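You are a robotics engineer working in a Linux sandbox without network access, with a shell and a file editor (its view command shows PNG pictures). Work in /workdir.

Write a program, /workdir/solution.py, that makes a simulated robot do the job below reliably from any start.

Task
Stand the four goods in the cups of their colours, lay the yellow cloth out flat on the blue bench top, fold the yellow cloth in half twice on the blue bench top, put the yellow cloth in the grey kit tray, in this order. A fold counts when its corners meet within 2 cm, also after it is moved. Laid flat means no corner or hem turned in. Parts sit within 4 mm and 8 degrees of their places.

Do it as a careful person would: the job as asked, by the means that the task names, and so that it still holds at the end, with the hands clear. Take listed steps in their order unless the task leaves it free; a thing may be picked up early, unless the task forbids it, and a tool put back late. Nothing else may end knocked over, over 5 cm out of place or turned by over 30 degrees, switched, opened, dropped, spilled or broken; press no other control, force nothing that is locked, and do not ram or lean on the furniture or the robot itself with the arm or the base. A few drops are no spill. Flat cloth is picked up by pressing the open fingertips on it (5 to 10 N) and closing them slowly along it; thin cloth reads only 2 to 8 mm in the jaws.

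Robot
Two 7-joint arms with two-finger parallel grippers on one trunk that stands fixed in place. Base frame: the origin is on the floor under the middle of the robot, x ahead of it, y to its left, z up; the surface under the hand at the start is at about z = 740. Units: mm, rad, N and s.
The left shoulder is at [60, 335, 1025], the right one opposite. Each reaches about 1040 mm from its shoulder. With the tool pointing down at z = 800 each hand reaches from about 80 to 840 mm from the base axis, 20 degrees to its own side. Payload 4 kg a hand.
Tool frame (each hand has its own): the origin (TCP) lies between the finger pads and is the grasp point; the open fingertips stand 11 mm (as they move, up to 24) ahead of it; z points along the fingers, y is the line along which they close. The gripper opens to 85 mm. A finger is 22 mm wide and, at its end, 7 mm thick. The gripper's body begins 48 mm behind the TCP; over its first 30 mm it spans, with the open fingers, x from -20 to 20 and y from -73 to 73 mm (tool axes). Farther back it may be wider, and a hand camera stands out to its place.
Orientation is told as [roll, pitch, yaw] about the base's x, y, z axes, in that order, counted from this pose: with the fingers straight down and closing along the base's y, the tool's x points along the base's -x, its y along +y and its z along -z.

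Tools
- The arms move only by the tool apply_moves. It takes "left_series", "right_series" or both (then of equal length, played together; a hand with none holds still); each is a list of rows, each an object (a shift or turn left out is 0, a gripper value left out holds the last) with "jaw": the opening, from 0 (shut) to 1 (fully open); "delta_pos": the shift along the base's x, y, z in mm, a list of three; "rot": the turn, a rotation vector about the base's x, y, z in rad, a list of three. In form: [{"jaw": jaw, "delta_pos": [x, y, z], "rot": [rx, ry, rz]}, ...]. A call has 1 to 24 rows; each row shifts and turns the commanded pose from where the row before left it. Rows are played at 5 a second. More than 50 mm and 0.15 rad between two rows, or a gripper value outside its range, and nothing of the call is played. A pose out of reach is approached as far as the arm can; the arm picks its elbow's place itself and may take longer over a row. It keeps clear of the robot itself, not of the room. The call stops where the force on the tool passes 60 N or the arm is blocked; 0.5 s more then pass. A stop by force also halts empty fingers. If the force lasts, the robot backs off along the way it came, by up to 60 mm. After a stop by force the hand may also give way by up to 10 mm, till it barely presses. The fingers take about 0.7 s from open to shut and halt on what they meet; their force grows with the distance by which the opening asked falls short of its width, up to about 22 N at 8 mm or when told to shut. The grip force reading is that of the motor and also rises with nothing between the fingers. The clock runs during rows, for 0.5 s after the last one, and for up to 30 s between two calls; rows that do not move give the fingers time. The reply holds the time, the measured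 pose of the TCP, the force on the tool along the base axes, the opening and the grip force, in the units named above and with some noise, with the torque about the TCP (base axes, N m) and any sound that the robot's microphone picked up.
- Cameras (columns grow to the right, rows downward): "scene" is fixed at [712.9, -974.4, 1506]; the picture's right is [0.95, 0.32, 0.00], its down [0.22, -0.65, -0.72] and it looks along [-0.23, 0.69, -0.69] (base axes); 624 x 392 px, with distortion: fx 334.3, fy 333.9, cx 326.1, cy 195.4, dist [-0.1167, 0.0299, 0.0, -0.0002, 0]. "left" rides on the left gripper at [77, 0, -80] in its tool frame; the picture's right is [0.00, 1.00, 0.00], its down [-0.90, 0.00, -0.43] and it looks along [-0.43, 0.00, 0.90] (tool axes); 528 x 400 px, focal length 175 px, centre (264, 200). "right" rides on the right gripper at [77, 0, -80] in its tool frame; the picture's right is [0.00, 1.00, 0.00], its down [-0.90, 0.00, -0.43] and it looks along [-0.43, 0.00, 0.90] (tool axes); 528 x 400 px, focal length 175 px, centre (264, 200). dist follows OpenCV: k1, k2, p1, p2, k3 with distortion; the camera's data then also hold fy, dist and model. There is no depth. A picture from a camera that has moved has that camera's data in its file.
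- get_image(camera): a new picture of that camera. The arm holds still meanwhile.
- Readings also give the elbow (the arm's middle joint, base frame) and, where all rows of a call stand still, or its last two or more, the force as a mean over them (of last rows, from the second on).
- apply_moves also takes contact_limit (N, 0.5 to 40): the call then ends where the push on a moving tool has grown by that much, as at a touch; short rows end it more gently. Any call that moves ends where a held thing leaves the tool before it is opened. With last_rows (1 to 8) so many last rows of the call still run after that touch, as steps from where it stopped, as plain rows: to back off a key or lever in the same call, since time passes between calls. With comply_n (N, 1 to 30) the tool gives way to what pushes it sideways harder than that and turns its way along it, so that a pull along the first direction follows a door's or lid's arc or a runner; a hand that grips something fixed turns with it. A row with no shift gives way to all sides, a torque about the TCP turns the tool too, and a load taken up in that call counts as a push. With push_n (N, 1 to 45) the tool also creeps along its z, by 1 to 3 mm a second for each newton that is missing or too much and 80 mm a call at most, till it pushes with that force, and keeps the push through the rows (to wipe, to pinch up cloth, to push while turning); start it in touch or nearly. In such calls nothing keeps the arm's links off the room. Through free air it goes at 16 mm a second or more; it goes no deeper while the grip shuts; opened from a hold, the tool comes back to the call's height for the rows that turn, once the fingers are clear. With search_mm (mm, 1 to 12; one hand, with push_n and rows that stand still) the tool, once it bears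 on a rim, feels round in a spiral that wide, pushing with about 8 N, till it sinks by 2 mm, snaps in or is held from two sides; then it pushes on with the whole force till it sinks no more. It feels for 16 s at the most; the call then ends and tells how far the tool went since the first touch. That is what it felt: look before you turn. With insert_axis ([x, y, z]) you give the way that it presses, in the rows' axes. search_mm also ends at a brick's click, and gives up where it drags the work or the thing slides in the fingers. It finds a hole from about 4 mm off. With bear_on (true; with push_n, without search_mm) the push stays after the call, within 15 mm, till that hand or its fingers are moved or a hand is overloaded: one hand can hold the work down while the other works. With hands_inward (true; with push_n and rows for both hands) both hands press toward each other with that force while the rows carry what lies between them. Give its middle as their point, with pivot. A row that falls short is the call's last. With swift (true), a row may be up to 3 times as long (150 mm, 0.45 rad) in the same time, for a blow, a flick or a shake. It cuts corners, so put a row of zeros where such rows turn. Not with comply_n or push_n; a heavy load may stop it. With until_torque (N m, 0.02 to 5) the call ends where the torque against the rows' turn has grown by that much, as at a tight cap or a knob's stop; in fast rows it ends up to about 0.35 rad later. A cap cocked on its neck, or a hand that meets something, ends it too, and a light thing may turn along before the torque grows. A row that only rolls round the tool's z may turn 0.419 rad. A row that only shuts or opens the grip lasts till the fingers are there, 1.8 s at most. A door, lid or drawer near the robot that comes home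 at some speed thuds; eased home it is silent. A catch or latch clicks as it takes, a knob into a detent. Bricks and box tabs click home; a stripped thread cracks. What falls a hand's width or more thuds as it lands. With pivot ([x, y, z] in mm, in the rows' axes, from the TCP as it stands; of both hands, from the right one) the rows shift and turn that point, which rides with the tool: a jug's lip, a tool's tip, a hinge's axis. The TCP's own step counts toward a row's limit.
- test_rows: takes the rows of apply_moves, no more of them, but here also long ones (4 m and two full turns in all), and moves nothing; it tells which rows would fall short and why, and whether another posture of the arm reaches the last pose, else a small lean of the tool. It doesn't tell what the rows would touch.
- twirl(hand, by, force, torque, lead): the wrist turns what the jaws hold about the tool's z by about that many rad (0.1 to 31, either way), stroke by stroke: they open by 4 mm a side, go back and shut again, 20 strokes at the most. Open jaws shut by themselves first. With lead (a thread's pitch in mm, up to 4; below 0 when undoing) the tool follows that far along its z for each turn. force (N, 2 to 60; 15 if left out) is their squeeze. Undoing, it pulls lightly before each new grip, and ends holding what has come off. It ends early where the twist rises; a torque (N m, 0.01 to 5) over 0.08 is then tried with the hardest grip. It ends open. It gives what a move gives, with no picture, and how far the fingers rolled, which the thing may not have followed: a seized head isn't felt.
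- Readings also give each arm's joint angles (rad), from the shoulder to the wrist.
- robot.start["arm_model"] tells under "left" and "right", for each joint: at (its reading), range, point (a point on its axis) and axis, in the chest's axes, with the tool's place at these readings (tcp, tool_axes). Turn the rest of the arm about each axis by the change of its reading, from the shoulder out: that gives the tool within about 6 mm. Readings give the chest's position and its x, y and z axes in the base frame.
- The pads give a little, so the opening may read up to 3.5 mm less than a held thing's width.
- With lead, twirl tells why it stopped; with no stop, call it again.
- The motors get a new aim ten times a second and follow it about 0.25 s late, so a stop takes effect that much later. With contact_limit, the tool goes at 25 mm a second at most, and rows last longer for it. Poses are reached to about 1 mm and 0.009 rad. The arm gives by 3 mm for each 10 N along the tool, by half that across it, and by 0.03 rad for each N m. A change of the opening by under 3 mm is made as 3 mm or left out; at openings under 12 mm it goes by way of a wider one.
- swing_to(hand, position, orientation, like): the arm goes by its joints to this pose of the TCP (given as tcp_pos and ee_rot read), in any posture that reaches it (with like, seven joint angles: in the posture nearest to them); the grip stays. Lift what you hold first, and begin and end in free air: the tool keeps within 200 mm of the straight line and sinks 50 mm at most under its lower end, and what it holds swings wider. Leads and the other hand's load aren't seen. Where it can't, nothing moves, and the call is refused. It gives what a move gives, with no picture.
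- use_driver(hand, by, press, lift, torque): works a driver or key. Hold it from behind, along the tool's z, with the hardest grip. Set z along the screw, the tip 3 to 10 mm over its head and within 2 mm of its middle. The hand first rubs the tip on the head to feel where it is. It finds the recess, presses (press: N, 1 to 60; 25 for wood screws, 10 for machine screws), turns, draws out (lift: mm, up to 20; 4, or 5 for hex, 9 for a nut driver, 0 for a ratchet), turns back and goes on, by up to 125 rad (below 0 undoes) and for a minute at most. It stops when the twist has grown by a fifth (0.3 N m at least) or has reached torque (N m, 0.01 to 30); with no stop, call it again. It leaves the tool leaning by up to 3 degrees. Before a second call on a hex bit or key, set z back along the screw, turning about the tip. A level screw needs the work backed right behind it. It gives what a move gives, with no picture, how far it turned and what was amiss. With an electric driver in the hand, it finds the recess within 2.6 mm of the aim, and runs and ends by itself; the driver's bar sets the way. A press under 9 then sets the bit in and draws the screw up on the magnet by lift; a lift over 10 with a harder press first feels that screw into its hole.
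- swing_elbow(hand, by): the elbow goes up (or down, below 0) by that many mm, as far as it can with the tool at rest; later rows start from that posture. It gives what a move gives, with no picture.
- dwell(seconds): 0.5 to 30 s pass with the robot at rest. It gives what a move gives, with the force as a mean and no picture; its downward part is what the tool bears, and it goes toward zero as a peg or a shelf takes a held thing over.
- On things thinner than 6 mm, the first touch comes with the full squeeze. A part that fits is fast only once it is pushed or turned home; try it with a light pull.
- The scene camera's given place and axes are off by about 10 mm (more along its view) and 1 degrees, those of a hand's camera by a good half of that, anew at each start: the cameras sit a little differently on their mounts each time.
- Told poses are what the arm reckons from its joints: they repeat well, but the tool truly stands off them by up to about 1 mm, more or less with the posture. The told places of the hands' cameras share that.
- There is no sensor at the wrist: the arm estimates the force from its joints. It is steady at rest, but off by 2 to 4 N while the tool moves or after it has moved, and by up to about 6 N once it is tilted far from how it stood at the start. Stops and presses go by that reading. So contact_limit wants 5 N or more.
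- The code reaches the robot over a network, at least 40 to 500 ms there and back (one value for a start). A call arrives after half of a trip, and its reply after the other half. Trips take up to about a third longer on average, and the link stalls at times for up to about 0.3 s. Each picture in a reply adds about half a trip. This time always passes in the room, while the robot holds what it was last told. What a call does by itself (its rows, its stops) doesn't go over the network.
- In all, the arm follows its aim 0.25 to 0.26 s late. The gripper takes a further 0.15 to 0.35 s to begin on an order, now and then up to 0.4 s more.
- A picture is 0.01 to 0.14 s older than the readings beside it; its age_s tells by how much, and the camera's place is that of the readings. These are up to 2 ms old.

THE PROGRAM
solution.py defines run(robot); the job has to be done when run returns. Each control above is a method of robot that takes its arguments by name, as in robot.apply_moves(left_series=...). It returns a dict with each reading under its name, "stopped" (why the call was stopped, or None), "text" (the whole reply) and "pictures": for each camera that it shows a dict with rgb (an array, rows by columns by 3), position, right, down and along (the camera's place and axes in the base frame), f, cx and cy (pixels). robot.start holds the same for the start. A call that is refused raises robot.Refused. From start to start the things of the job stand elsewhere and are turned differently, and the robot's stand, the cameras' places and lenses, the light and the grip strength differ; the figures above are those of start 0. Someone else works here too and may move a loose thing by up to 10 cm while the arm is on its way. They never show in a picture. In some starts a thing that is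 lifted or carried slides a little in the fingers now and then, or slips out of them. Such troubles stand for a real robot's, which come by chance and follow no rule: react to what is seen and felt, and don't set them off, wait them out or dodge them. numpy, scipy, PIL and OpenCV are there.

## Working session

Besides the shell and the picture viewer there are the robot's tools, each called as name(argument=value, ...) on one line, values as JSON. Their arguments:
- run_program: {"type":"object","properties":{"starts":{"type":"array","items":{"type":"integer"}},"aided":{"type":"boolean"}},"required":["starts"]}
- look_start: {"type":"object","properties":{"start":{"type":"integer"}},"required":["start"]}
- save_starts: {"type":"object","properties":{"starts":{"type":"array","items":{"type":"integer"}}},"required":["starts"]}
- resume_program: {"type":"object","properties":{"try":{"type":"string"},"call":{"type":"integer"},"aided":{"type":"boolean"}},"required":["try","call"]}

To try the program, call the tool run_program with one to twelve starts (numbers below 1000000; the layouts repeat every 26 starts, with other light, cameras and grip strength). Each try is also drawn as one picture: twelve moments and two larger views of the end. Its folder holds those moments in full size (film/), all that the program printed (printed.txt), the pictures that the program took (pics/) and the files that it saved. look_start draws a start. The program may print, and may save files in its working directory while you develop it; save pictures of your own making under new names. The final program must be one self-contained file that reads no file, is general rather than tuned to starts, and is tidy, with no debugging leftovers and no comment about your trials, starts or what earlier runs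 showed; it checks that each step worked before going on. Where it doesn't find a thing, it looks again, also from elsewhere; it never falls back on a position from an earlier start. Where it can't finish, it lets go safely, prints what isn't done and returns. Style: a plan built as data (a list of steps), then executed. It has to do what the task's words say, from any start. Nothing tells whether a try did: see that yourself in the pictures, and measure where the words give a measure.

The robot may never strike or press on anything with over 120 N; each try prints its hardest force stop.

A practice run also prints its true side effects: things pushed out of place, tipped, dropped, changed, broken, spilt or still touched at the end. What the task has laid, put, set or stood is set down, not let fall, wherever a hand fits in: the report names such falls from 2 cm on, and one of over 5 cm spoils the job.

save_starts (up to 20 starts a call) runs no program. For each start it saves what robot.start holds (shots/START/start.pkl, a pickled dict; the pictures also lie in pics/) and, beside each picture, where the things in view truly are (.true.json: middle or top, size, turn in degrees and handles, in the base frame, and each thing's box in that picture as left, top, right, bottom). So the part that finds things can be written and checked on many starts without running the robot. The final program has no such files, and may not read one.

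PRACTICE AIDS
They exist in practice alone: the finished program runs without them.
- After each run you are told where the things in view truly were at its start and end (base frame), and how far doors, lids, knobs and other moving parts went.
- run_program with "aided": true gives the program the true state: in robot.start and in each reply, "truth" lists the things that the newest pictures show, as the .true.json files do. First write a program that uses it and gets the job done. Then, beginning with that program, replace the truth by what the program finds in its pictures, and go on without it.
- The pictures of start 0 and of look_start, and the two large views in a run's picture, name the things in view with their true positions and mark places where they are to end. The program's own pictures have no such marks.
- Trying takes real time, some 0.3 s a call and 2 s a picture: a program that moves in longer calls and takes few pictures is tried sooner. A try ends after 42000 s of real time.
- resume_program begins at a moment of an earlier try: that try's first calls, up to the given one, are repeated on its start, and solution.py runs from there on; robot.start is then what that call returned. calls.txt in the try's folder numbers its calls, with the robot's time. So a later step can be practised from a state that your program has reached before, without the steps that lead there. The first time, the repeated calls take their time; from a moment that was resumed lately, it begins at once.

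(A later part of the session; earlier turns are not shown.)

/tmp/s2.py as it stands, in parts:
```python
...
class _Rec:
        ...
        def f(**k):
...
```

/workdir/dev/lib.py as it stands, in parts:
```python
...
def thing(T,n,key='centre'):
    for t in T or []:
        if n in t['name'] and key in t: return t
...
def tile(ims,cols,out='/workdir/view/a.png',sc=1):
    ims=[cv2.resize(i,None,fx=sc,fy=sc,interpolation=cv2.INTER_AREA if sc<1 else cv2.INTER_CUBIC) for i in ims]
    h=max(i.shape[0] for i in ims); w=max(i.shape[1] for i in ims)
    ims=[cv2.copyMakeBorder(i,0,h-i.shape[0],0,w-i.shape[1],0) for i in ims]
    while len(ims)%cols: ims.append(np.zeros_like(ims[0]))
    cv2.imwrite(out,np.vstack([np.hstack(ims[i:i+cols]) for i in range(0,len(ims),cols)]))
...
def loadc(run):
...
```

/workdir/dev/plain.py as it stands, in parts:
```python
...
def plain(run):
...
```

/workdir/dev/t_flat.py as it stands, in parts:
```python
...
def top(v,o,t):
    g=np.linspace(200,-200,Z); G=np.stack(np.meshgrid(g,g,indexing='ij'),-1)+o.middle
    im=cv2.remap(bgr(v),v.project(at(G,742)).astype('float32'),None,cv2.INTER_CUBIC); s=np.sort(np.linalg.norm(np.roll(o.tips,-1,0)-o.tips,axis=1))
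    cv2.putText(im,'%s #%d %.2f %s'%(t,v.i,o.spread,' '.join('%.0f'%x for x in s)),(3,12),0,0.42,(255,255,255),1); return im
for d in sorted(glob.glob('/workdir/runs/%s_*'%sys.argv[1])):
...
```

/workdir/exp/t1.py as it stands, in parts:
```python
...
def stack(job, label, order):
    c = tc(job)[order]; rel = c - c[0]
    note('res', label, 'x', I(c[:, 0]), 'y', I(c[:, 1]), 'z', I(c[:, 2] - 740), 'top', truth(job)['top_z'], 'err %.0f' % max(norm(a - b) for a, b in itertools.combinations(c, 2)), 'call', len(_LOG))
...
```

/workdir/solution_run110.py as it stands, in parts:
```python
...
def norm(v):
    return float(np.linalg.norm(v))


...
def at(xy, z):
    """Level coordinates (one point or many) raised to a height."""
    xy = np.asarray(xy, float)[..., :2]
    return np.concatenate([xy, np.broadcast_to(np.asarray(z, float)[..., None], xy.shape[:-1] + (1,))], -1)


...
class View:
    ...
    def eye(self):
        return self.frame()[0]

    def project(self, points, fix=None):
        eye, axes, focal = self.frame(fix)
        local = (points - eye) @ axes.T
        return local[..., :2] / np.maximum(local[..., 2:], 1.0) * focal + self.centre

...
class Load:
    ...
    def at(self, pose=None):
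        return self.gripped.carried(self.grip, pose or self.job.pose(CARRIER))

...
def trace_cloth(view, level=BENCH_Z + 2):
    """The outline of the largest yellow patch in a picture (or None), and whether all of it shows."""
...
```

View /workdir/view/a.png

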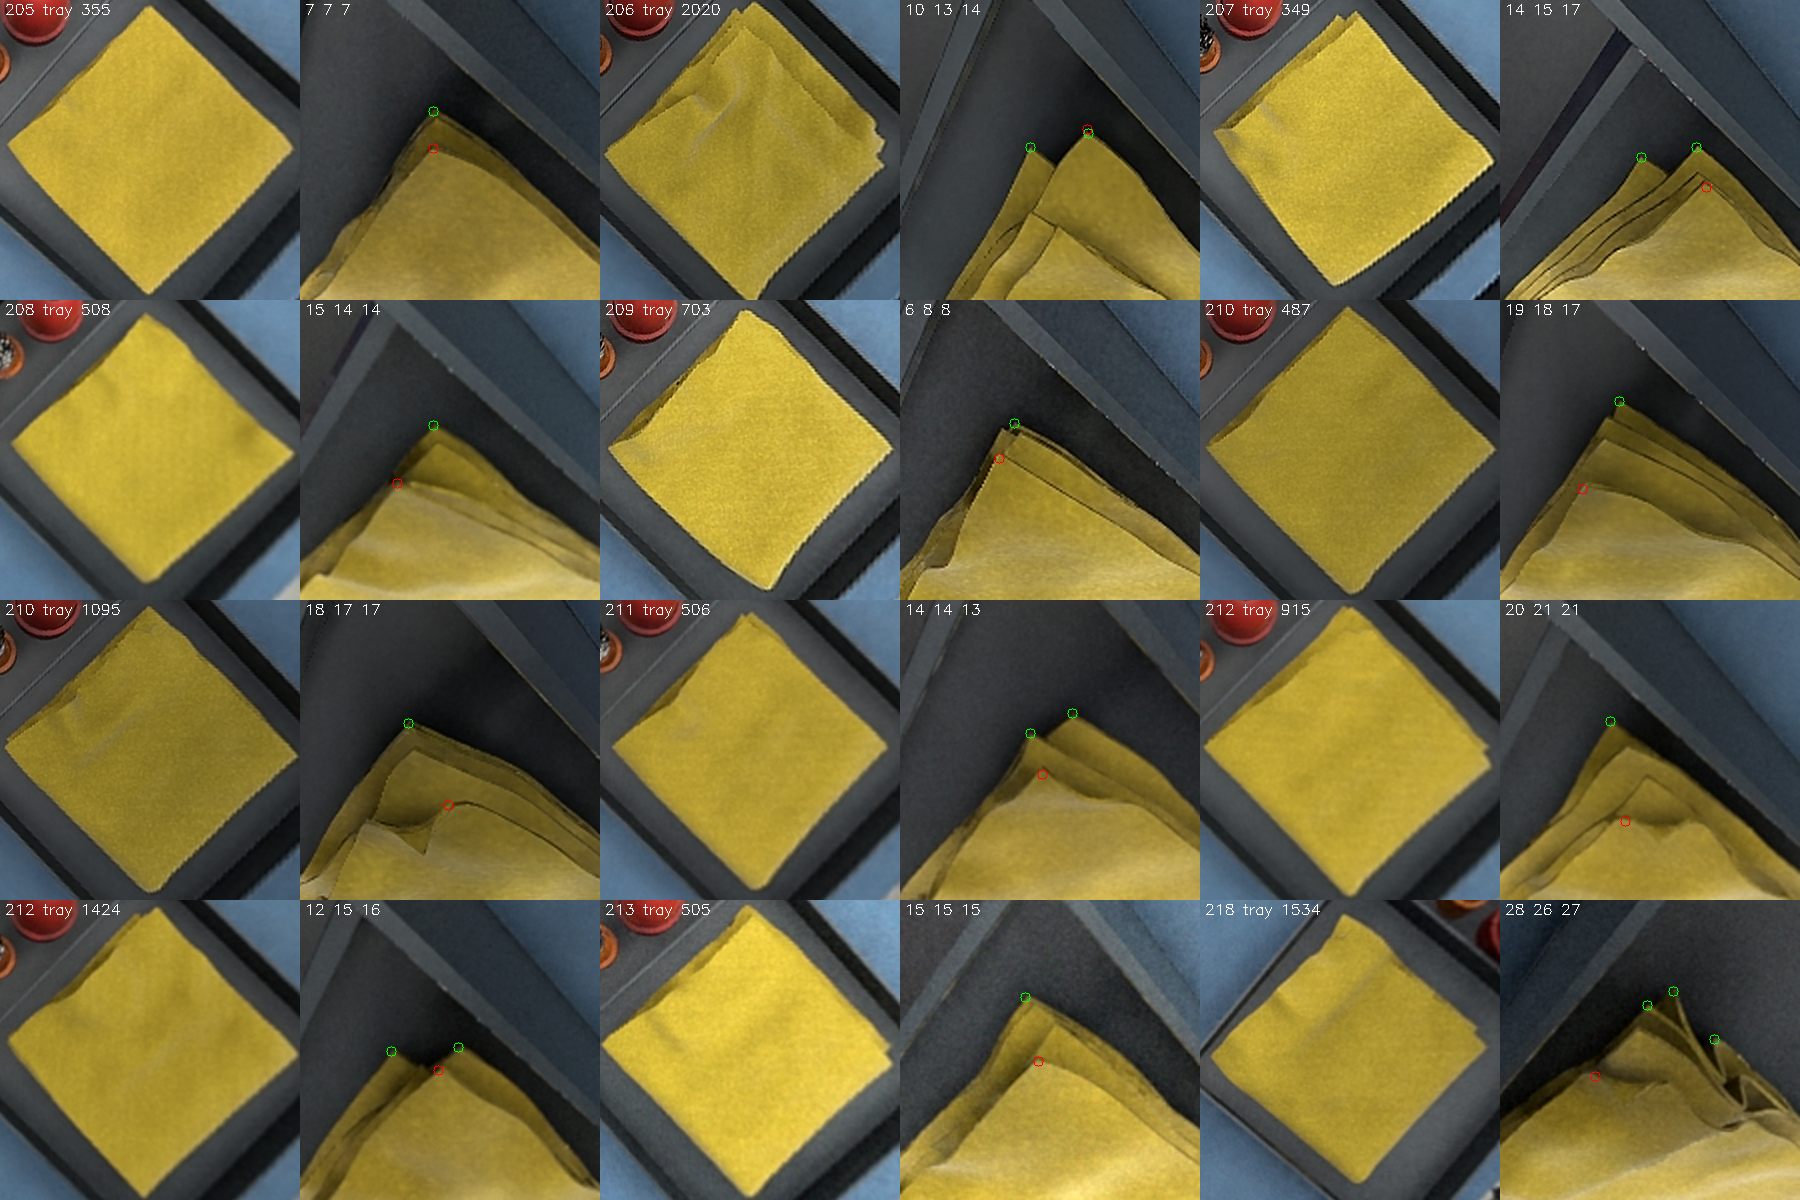

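```bash
cd /workdir && cat exp/dbg.py | head -60; cat > dev/t_m.py <<'EOF'
import sys,re; sys.path.insert(0,'/workdir/dev'); from lib import *
run=sys.argv[1]; a,b=int(sys.argv[2]),int(sys.argv[3]); L,cams,V,B,T=loadc(run); print(run,'near %.0f'%B.near)
for v in V:
    t=thing(v.truth,'cloth')
    if a<=v.i<=b and t: print(v.i,v.hand[0],' '.join('(%.0f %.0f %.0f)'%(p[0]-B.near,p[1],p[2]-740) for p in t['own_corners']))
EOF
python3 dev/t_m.py 108_start191 385 446; python3 dev/t_m.py 102_start139 320 373;  python3 dev/t_m.py 104_start170 415 468
```

```text
# ======== dev helpers for the cloth stage
import os
_LIMIT = 1000
VAR = dict(trip=7.0, bias=8.0, lee=8.0, pics=True, apart=17.5)
def truth(job):
    for e in _LOG[::-1]:
        for t in e[1].get('truth') or []:
            if 'own_corners' in t: return t
def debug_tell(job, label, outline=None):
    t = truth(job)
    if not t: note(label, 'call', len(_LOG) - 1); return
    c = np.array(t['own_corners'])
    d = [norm(c[k] - c[(k + 1) % 4]) for k in range(4)] + [norm(c[0] - c[2]), norm(c[1] - c[3])]
    note(label, 'call', len(_LOG) - 1, c.astype(int).tolist(), np.round(d).astype(int).tolist(), 'open', t['lies_open'], 'top', t['top_z'], 'err %.0f/%.0f' % (max(d), max(norm((a - b)[:2]) for a in c for b in c)))
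def debug_look(job, hands, label):
    t = truth(job); a = job.arms
    if t:
        c = np.array(t['own_corners']); c = c[np.argsort(c[:, 2])]
        note('res', label, 'call', len(_LOG), 'rel', (c - a.tip('right')).round().astype(int).tolist(), 'jaws', a.opening('right'), a.opening('left'), 'tip', a.tip('right').round(), 'F', a.force('right').round())
    if VAR['pics']:
        for h in hands.split(): job.look(h)
def debug_corner(job, k, gap):
    note('corner', len(_LOG) - 1, k, gap)
def debug_hold(hold, lay, kind='fold'):
    note('hold', len(_LOG) - 1, {h: [*np.round(g.xy, 1).tolist(), round(float(g.yaw), 2), g.opening] for h, g in hold.grips.items()}, 'span', hold.span, 'lay', lay.end, lay.direction, round(norm(lay.end - lay.stops[0].middle)), kind, 'slack', hold.slack, 'drag' if lay.over_edge else 'land')
def debug_stroke(poses, push=0):
    note('stroke', [[(p.pos + p.rot[:, 2] * fingertip(0.0))[:2].round().astype(int).tolist() for p in path] for path in poses.values()], 'comfort', 0, [round(slant(p[0]), 2) for p in poses.values()])
def soft_goods(job):
    try: stand_goods(job)
    except Trouble as t: note('goods failed', t); free_carrier(job)
PLAN[1] = PLAN[1]._replace(action=soft_goods)
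108_start191 near 266
388 l (349 13 1) (344 17 3) (61 139 22) (60 138 1)
396 l (275 45 1) (270 49 3) (-14 167 19) (-11 166 -5)
408 l (258 50 1) (253 54 3) (-34 174 14) (-9 172 -3)
409 r (258 50 1) (253 54 3) (-34 174 13) (-9 172 -3)
411 r (258 50 1) (253 54 3) (-26 168 17) (-8 176 9)
415 l (257 51 1) (252 55 3) (-26 168 17) (-8 176 9)
420 r (258 51 1) (253 54 2) (255 57 26) (252 71 20)
421 l (258 51 1) (253 54 3) (255 57 26) (252 71 20)
424 r (258 51 1) (253 55 3) (256 52 3) (259 66 20)
426 r (258 51 1) (253 55 3) (256 52 3) (259 66 20)
433 l (258 51 1) (253 55 3) (256 52 3) (259 66 20)
441 l (13 128 1) (16 133 3) (12 129 2) (27 129 20)
446 r (13 128 1) (16 133 3) (12 129 2) (27 129 20)
102_start139 near 266
324 l (245 69 10) (240 65 6) (-38 179 -14) (-13 185 -9)
325 r (245 69 10) (240 65 6) (-38 179 -14) (-13 185 -9)
327 r (245 69 10) (240 65 6) (-44 178 14) (-20 191 2)
331 l (245 69 10) (240 65 6) (-44 178 14) (-21 191 2)
338 r (249 68 8) (243 64 5) (263 63 23) (258 84 14)
339 l (249 68 9) (243 64 5) (263 63 23) (258 84 14)
342 r (250 68 7) (244 63 4) (260 58 7) (256 81 14)
344 r (250 68 7) (244 63 4) (260 58 7) (256 81 14)
351 l (250 68 7) (244 63 4) (260 58 7) (256 81 14)
361 l (54 -31 6) (51 -23 4) (42 -36 7) (64 -39 14)
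368 l (80 48 7) (85 55 4) (68 54 8) (81 36 14)
373 r (80 48 7) (85 55 4) (68 54 8) (81 36 14)
104_start170 near 366
419 l (-36 42 -4) (243 -73 9) (253 -71 1) (-21 49 -8)
420 r (-36 42 -4) (243 -73 9) (253 -71 1) (-21 49 -8)
422 r (-33 39 16) (243 -73 9) (253 -71 1) (-22 49 7)
426 l (-33 39 16) (243 -72 10) (253 -70 1) (-22 49 7)
432 r (254 -73 26) (248 -73 11) (257 -70 1) (256 -60 18)
433 l (254 -73 26) (248 -72 11) (257 -70 1) (256 -60 18)
436 r (256 -79 7) (249 -74 7) (257 -70 1) (257 -67 16)
438 r (256 -79 7) (249 -74 7) (257 -70 1) (257 -67 16)
445 l (256 -79 7) (249 -74 7) (257 -70 1) (257 -67 16)
455 l (45 -34 7) (51 -29 6) (54 -39 1) (56 -37 16)
463 l (74 55 7) (82 54 6) (77 45 1) (80 45 16)
468 r (74 55 7) (82 54 6) (77 45 1) (80 45 16)
```

```bash
cd /workdir; cat > dev/t_n.py <<'EOF'
import sys,re,ast; sys.path.insert(0,'/workdir/dev'); from lib import *
rows=[]
for n in sys.argv[1:]:
  for d in sorted(glob.glob('/workdir/runs/%s_*'%n)):
    cur={}
    for l in open(d+'/dbg.txt'):
        m=re.search(r'res (under|fed|taken|hanging|down|up) call (\d+) rel (\[.*\]\]) jaws (\S+) .*tip \[(.*?)\]',l)
        if not m: continue
        if m[1]=='under': cur={}
        cur[m[1]]=(int(m[2]),np.array(ast.literal_eval(m[3])),float(m[4]))
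        if m[1]=='up' and 'fed' in cur:
            near=lambda k:cur[k][1][np.linalg.norm(cur[k][1],axis=1)<90]
            C=cur['up'][1]; f=lambda P:' '.join('%d,%d,%d'%tuple(p) for p in P[[0,-1]])
            rows.append(('hanging' in cur,C[-1,2]-C[-2,2],'%s#%d e%2.0f dz%2d | U %-22s| F %-22s| T %-22s'%(d[-3:],cur['fed'][0],np.linalg.norm(C[:,None]-C,axis=2).max(),C[-1,2]-C[-2,2],f(near('under')),f(near('fed')),f(near('taken')))))
for r in sorted(rows): print('S' if r[0] else 'F',r[2])
EOF
python3 dev/t_n.py 102 104 108
```

```text
F 150#399 e 8 dz 0 | U 1,-30,-3 -2,-37,1     | F -13,-24,-14 -17,-31,-13| T -13,-5,3 -13,-12,10   
F 153#233 e16 dz 0 | U -5,-39,-8 1,-40,-8    | F -16,-39,-11 -3,-42,-6 | T -18,-19,15 1,-20,15   
F 171#399 e25 dz 0 | U -3,-33,-7 2,-40,-7    | F -17,-31,-16 -16,-34,-11| T -15,-14,10 -11,-19,15 
F 181#217 e12 dz 0 | U -5,-34,-10 -3,-37,-7  | F -20,-29,-19 -20,-31,-15| T -18,-12,8 -17,-14,11  
F 136#337 e11 dz 1 | U -1,-40,-4 3,-44,-3    | F -23,-30,-16 -20,-35,-13| T -18,-15,11 -15,-18,15 
F 137#260 e 9 dz 1 | U -2,-31,-9 -5,-38,-8   | F -10,-22,-20 -15,-32,-16| T -10,-6,4 -14,-14,11   
F 137#260 e21 dz 1 | U -2,-31,-9 -5,-38,-8   | F -10,-22,-20 -15,-32,-16| T -10,-6,4 -14,-14,11   
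F 140#438 e13 dz 1 | U 1,-38,-7 -3,-39,-5    | F -12,-33,-13 -17,-35,-12| T -11,-10,8 -16,-15,14  
F 150#399 e 9 dz 1 | U 1,-30,-3 -2,-37,1     | F -13,-24,-14 -17,-31,-13| T -13,-5,3 -13,-12,10   
F 172#218 e24 dz 1 | U -2,-40,-4 6,-46,2     | F -19,-36,-11 -15,-40,-9| T -15,-14,11 -11,-18,15 
F 174#248 e12 dz 1 | U 2,-37,-7 4,-38,13     | F -12,-35,-13 -14,-35,7 | T -12,-12,9 -12,-19,15  
F 174#248 e17 dz 1 | U 2,-37,-7 4,-38,13     | F -12,-35,-13 -14,-35,7 | T -12,-12,9 -12,-19,15  
F 176#252 e18 dz 1 | U -6,-37,-4 -5,-40,0    | F -22,-33,-13 -21,-36,-9| T -17,-15,13 -16,-18,16 
F 177#236 e13 dz 1 | U 2,-41,-5 -1,-42,-4    | F -19,-36,-12 -21,-36,-11| T -16,-17,12 -17,-18,14 
F 182#439 e10 dz 1 | U -2,-36,1 1,-41,1      | F -19,-32,-11 -17,-37,-8| T -17,-17,12 -14,-21,16 
F 185#273 e12 dz 1 | U -6,-35,-6 -8,-37,-4   | F -18,-31,-17 -20,-32,-15| T -17,-11,7 -19,-13,10  
F 187#213 e12 dz 1 | U -2,-39,-7 -6,-40,-6   | F -17,-38,-14 -6,-40,-8 | T -11,-17,13 -18,-18,15 
F 189#292 e12 dz 1 | U -6,-33,-3 0,-44,-2    | F -21,-29,-10 -17,-38,-8| T -16,-13,11 -11,-20,18 
F 136#337 e14 dz 2 | U -1,-40,-4 3,-44,-3    | F -23,-30,-16 -20,-35,-13| T -18,-15,11 -15,-18,15 
F 139#325 e25 dz 2 | U 7,-33,-14 -10,-41,-8  | F -24,-33,-24 1,-27,-19 | T -6,0,-1 -30,-13,11    
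F 144#242 e13 dz 2 | U -3,-38,-7 -4,-40,-6   | F -16,-39,-11 -4,-43,-7 | T -15,-20,15 0,-21,16   
F 146#380 e14 dz 2 | U -1,-45,-3 -4,-38,-1   | F -13,-45,-3 -14,-41,-3 | T -16,-17,12 -12,-22,17 
F 153#233 e12 dz 2 | U -5,-39,-8 1,-40,-8    | F -16,-39,-11 -3,-42,-6 | T -18,-19,15 1,-20,15   
F 176#252 e45 dz 2 | U -6,-37,-4 -5,-40,0    | F -22,-33,-13 -21,-36,-9| T -17,-15,13 -16,-18,16 
F 186#228 e11 dz 2 | U -3,-38,-1 -4,-38,1    | F -12,-35,-14 -14,-33,-9| T -12,-15,10 -14,-15,12 
F 188#552 e11 dz 2 | U 8,-39,0 0,-42,5       | F 1,-37,-10 -16,-34,7   | T -10,-14,11 -6,-21,18  
F 173#234 e16 dz 3 | U -5,-38,-3 -1,-36,5    | F -5,-42,-5 -17,-31,-5  | T 0,-21,16 -13,-20,16   
F 177#236 e14 dz 3 | U 2,-41,-5 -1,-42,-4    | F -19,-36,-12 -21,-36,-11| T -16,-17,12 -17,-18,14 
F 181#217 e17 dz 3 | U -5,-34,-10 -3,-37,-7  | F -20,-29,-19 -20,-31,-15| T -18,-12,8 -17,-14,11  
F 182#237 e15 dz 3 | U -1,-39,-6 -6,-39,-1   | F -19,-36,-12 -3,-42,-8 | T -22,-12,9 -1,-16,12   
F 185#500 e18 dz 3 | U -10,-26,-11 -3,-38,-2 | F -21,-19,-27 -18,-31,-11| T -22,-5,4 -10,-17,13   
F 189#548 e21 dz 3 | U -1,-42,-7 2,-33,-7    | F -11,-25,-20 -19,-38,-15| T -14,-4,4 -19,-17,14   
F 144#242 e25 dz 4 | U -3,-38,-7 -4,-40,-6   | F -16,-39,-11 -4,-43,-7 | T -15,-20,15 0,-21,16   
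F 172#218 e10 dz 4 | U -2,-40,-4 6,-46,2     | F -19,-36,-11 -15,-40,-9| T -15,-14,11 -11,-18,15 
F 178#315 e15 dz 4 | U -3,-31,-16 0,-41,-7   | F -19,-25,-25 -17,-34,-11| T -22,-7,5 -12,-16,12   
F 179#285 e16 dz 4 | U 4,-32,-7 -2,-36,-2    | F -10,-26,-17 -18,-29,-2| T -10,-9,6 -15,-15,12   
F 179#285 e22 dz 4 | U 4,-32,-7 -2,-36,-2    | F -10,-26,-17 -18,-29,-2| T -10,-9,6 -15,-15,12   
F 175#433 e31 dz 6 | U -5,-37,-11 -2,-37,1   | F -16,-34,-15 -17,-31,-7| T -16,-13,8 -16,-14,10  
F 139#325 e24 dz 7 | U 7,-33,-14 -10,-41,-8  | F -24,-33,-24 1,-27,-19 | T -6,0,-1 -30,-13,11    
F 183#439 e24 dz 7 | U -1,-41,-8 -3,-40,-1   | F -14,-39,-10 -15,-39,-7| T -15,-15,11 -14,-16,13 
F 184#261 e19 dz 7 | U -2,-36,-9 -3,-37,-3   | F -11,-36,-11 -4,-39,-10| T -13,-15,12 0,-16,13   
F 187#496 e12 dz 7 | U 3,-37,-9 -2,-39,1     | F -15,-32,-14 -22,-33,-8| T -10,-15,11 -16,-18,14 
F 188#262 e12 dz 7 | U 0,-39,-7 5,-43,4      | F -7,-37,-11 -15,-38,-8 | T -14,-14,10 -14,-19,15 
F 190#330 e19 dz 7 | U -7,-38,-10 -5,-38,-1  | F -19,-35,-15 -18,-35,-6| T -16,-15,11 -13,-17,14 
F 192#346 e16 dz 7 | U -4,-41,-5 0,-37,-2    | F -19,-37,-14 -16,-32,-8| T -19,-11,8 -16,-10,8   
F 135#424 e19 dz 8 | U -3,-35,-10 0,-39,-1   | F -15,-35,-10 -5,-40,-8 | T -15,-17,15 -2,-18,15  
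F 135#424 e12 dz 9 | U -3,-35,-10 0,-39,-1   | F -15,-35,-10 -5,-40,-8 | T -15,-17,15 -2,-18,15  
F 170#420 e15 dz 9 | U 9,-33,-14 -6,-40,-7   | F -6,-27,-19 -21,-34,-15| T -7,-5,4 -18,-15,13    
F 170#420 e37 dz 9 | U 9,-33,-14 -6,-40,-7   | F -6,-27,-19 -21,-34,-15| T -7,-5,4 -18,-15,13    
F 173#234 e12 dz 9 | U -5,-38,-3 -1,-36,5    | F -5,-42,-5 -17,-31,-5  | T 0,-21,16 -13,-20,16   
F 180#379 e21 dz 9 | U -4,-41,-5 10,-31,12   | F -13,-43,-8 -10,-25,7  | T 4,-8,7 -12,-19,13     
F 186#457 e13 dz 9 | U -1,-37,-13 -7,-35,-8  | F -15,-30,-17 -9,-33,-15| T -12,-12,8 -17,-13,10  
F 180#379 e24 dz11 | U -4,-41,-5 10,-31,12   | F -13,-43,-8 -10,-25,7  | T 4,-8,7 -12,-19,13     
F 184#490 e23 dz12 | U -1,-40,-3 -1,-39,5    | F -2,-42,-4 -4,-41,4    | T -7,-12,9 17,-16,15    
F 191#409 e24 dz17 | U 10,-38,-11 5,-37,15   | F 6,-34,-14 -19,-32,3   | T 7,-9,6 -11,-17,14     
F 175#433 e20 dz18 | U -5,-37,-11 -2,-37,1   | F -16,-34,-15 -17,-31,-7| T -16,-13,8 -16,-14,10  
S 188#326 e16 dz 0 | U -4,-36,-8 -6,-42,2    | F -18,-27,-20 -24,-32,-10| T -19,-7,5 -21,-13,13   
S 178#388 e13 dz 1 | U 0,-33,-6 0,-45,0      | F -22,-33,-15 -19,-37,-8| T -16,-2,-1 -20,-15,12  
S 185#563 e20 dz 1 | U -3,-35,-14 -8,-40,-5  | F -9,-21,-26 -24,-31,-12| T -12,0,-13 -27,-9,10   
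S 186#521 e18 dz 1 | U -2,-35,-11 -7,-38,4   | F -17,-19,-24 -22,-27,-13| T -21,-5,2 -22,-14,11   
S 182#504 e13 dz 2 | U 2,-38,-8 -8,-39,-6    | F -25,-28,-22 -19,-27,-19| T -18,-8,4 -29,-13,13   
S 184#336 e35 dz 2 | U 0,-45,-5 -10,-34,5    | F -10,-40,-8 -2,-41,0   | T -23,-6,5 -14,-22,16   
S 189#356 e16 dz 3 | U -12,-38,-6 -10,-42,-4 | F -25,-29,-18 -12,-33,-13| T -12,-13,10 -24,-15,14 
S 190#394 e17 dz 3 | U -1,-34,-14 -4,-41,8   | F -14,-27,-19 -22,-32,-2| T -7,1,-14 -25,-8,5     
S 183#505 e26 dz 4 | U 8,-38,-10 -9,-39,3    | F -4,-33,-15 -14,-47,1  | T -4,-9,6 -14,-26,18    
S 187#273 e21 dz 4 | U 0,-39,-7 -9,-39,1     | F -13,-33,-16 -23,-33,-12| T -13,-11,7 -22,-14,14  
S 192#421 e14 dz 4 | U 0,-32,-16 -7,-39,-2   | F -11,-27,-21 -20,-34,-8| T -14,-6,2 -20,-15,12   
S 189#612 e22 dz 5 | U 2,-28,-13 -3,-41,12   | F -9,-22,-22 -21,-35,8  | T -21,0,1 -18,-19,19    
S 186#292 e17 dz 6 | U -2,-35,-6 -9,-42,0    | F -22,-32,-16 -24,-32,-11| T -15,-9,6 -22,-16,14   
S 182#302 e23 dz 8 | U -8,-30,-13 -11,-44,-5 | F -20,-22,-29 -28,-37,-17| T -24,-6,-5 -28,-18,9   
S 185#334 e16 dz 9 | U -2,-35,-13 -7,-41,-4  | F -14,-25,-22 -22,-32,-12| T -18,-8,4 -19,-19,15   
```

```bash
cd /workdir && cat > dev/t_cyc.py <<'EOF'
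# rows of overhead views of the folded cloth, per cycle: t_cyc.py Z run:a:b ...
import sys; sys.path.insert(0,'/workdir/dev'); from plain import *
Z=int(sys.argv[1]); cols=1900//Z; ims=[]; cache={}
for arg in sys.argv[2:]:
    run,a,b=arg.split(':'); run=run.replace('_','_start'); V=cache.setdefault(run,cache.get(run) or plain(run)); row=[]
    for v in V:
        if int(a)<=v.i<=int(b) and v.eye[2]>980:
            o,whole=trace_cloth(v)
            if o is None or not 0.15<o.spread<0.6: continue
            h=190 if o.spread>0.37 else 140; g=np.linspace(h,-h,Z); G=np.stack(np.meshgrid(g,g,indexing='ij'),-1)+o.middle
            im=cv2.remap(bgr(v),v.project(at(G,742)).astype('float32'),None,cv2.INTER_CUBIC).astype(float); m=np.median(im[Z//2-20:Z//2+20,Z//2-20:Z//2+20,1:]); im=np.clip((im/m)**2*190,0,255).astype(np.uint8)
            cv2.putText(im,'%s #%d %.2f'%(run[-3:],v.i,o.spread),(3,12),0,0.42,(255,255,255),1); row.append(im)
    row=row[-cols:]; ims+=row+[np.zeros((Z,Z,3),np.uint8)]*(cols-len(row))
tile(ims,cols)
EOF
python3 dev/t_cyc.py 190 109_193:360:495 110_206:985:1110 110_206:1340:1465 110_206:1680:1810 110_206:1895:2020 110_209:260:385 110_212:505:572 110_218:450:522 110_218:1115:1186
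```

```text
(no output)
```

View /workdir/view/a.png

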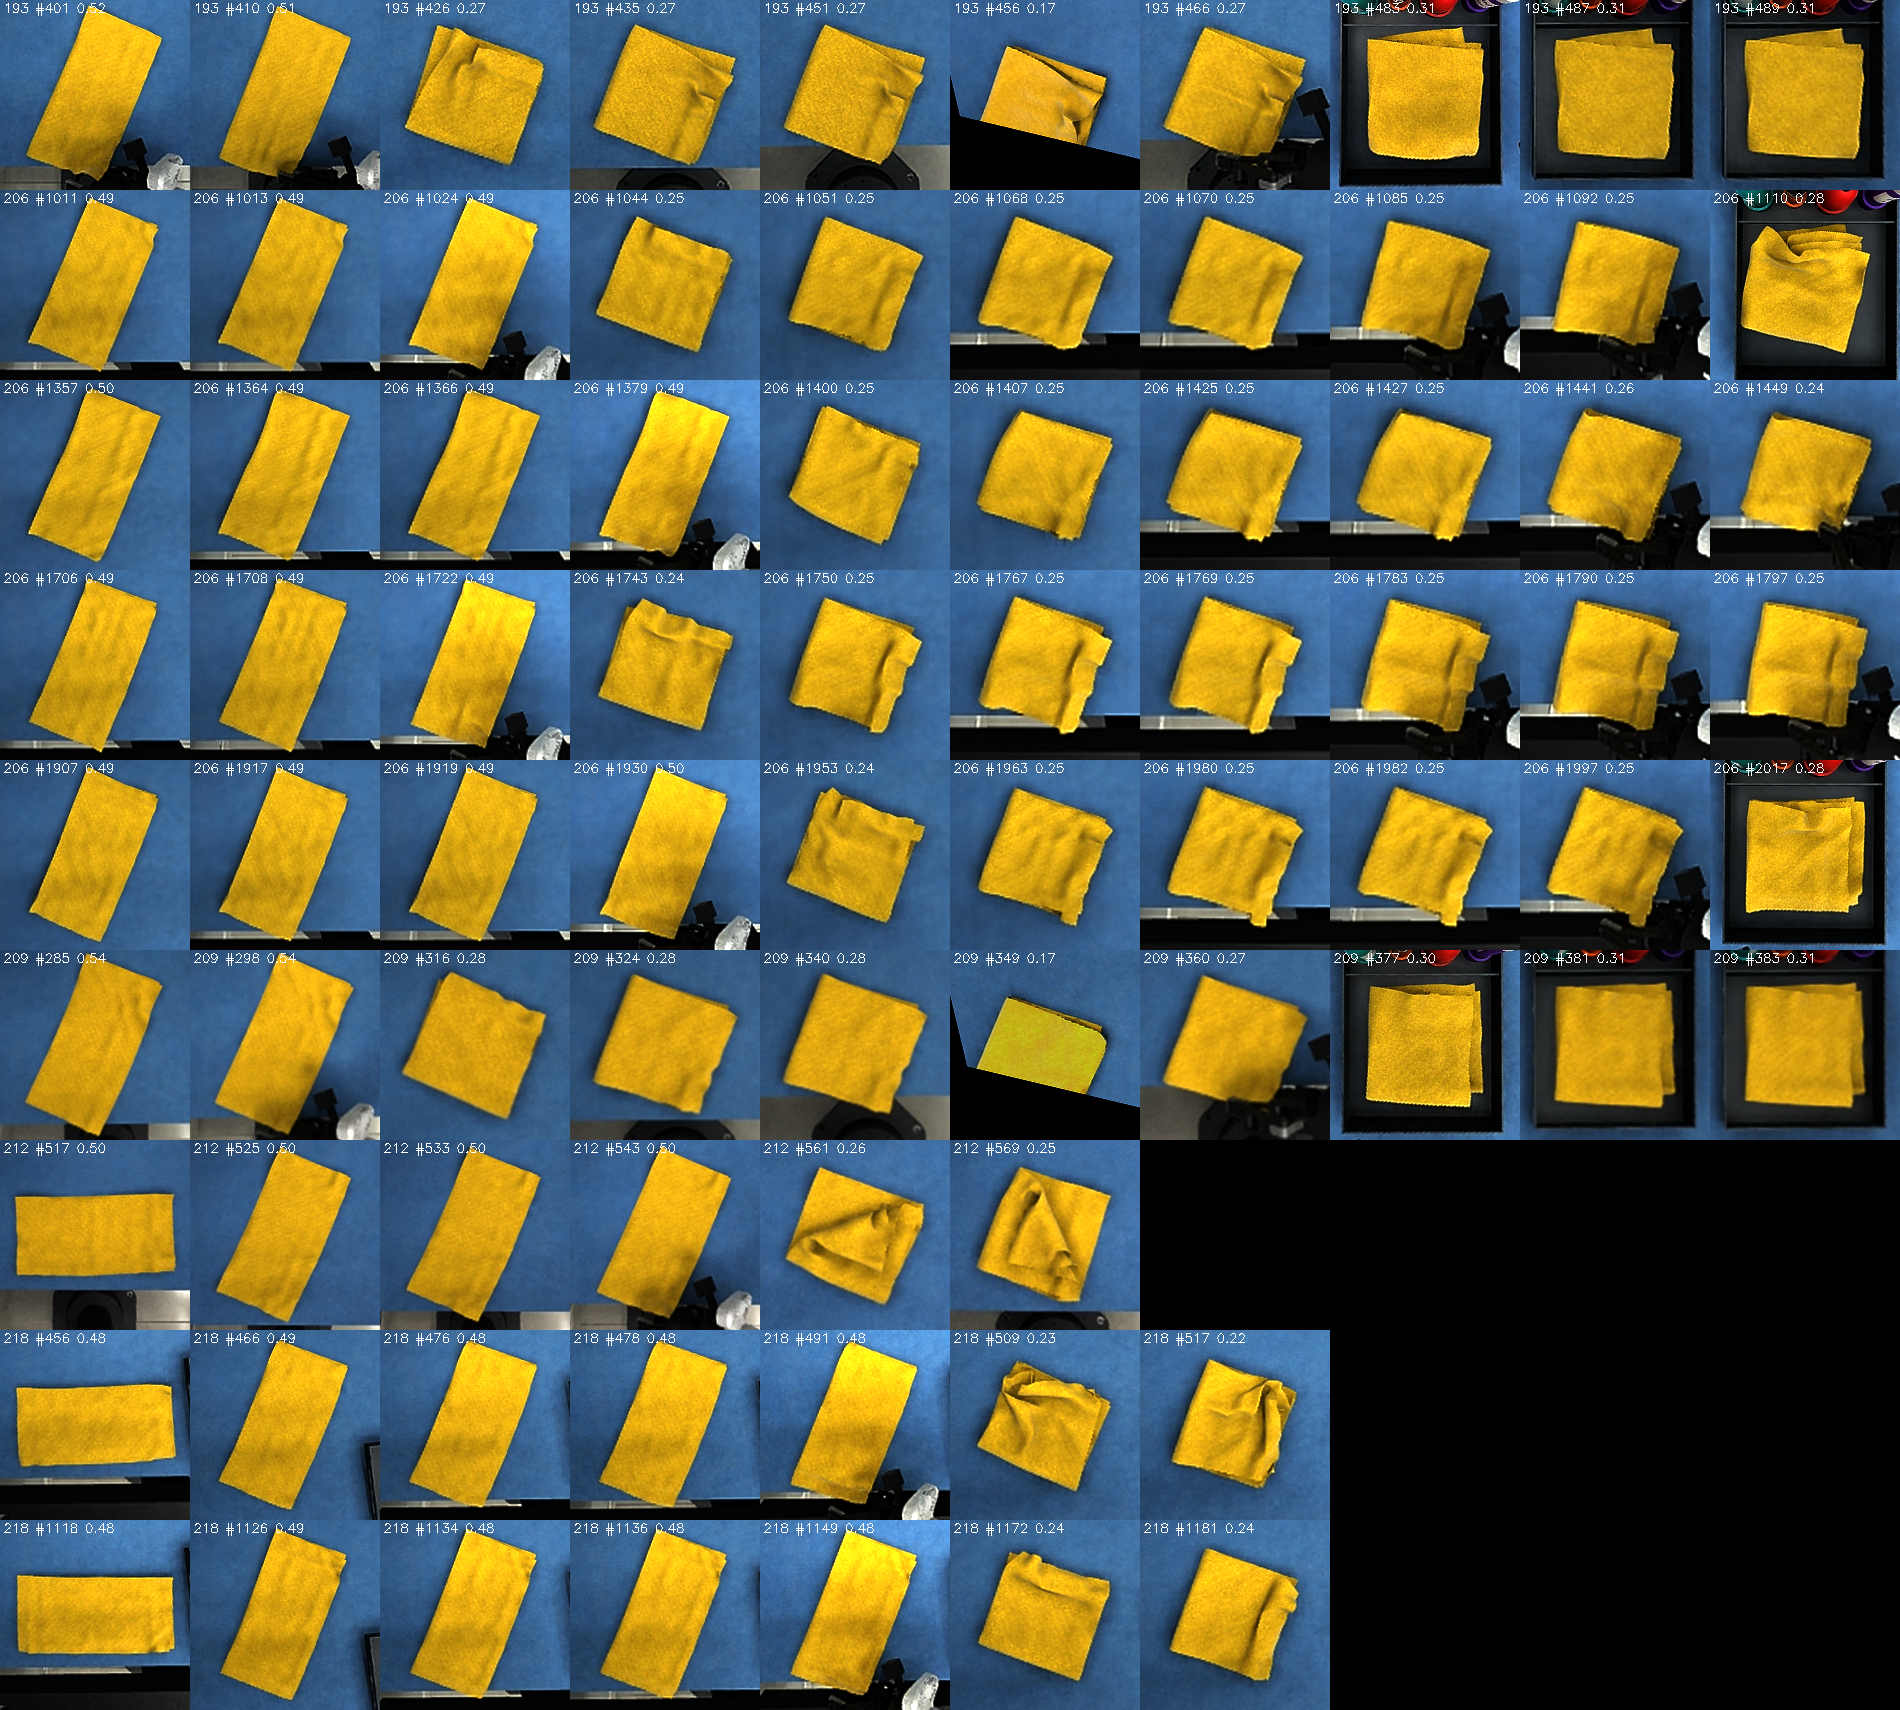

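```bash
cd /workdir; ls; nproc; uptime
```

```text
__pycache__
dev
exp
pics
runs
shots
solution.py
solution_run109.py
solution_run110.py
src
src_ctx10a
src_ctx11a
src_ctx12
src_ctx16
src_ctx18a
src_ctx19a
src_ctx21a
src_ctx21b
src_ctx22a
src_ctx23a
src_ctx24a
src_ctx25a
src_ctx26a
src_ctx26q
src_ctx27a
src_ctx28a
src_ctx28b
src_ctx29
src_ctx5
src_ctx7a
src_ctx8a
src_ctx9a
start0
view
2
 23:31:11 up 15:39,  0 users,  load average: 0.39, 0.20, 0.07
```

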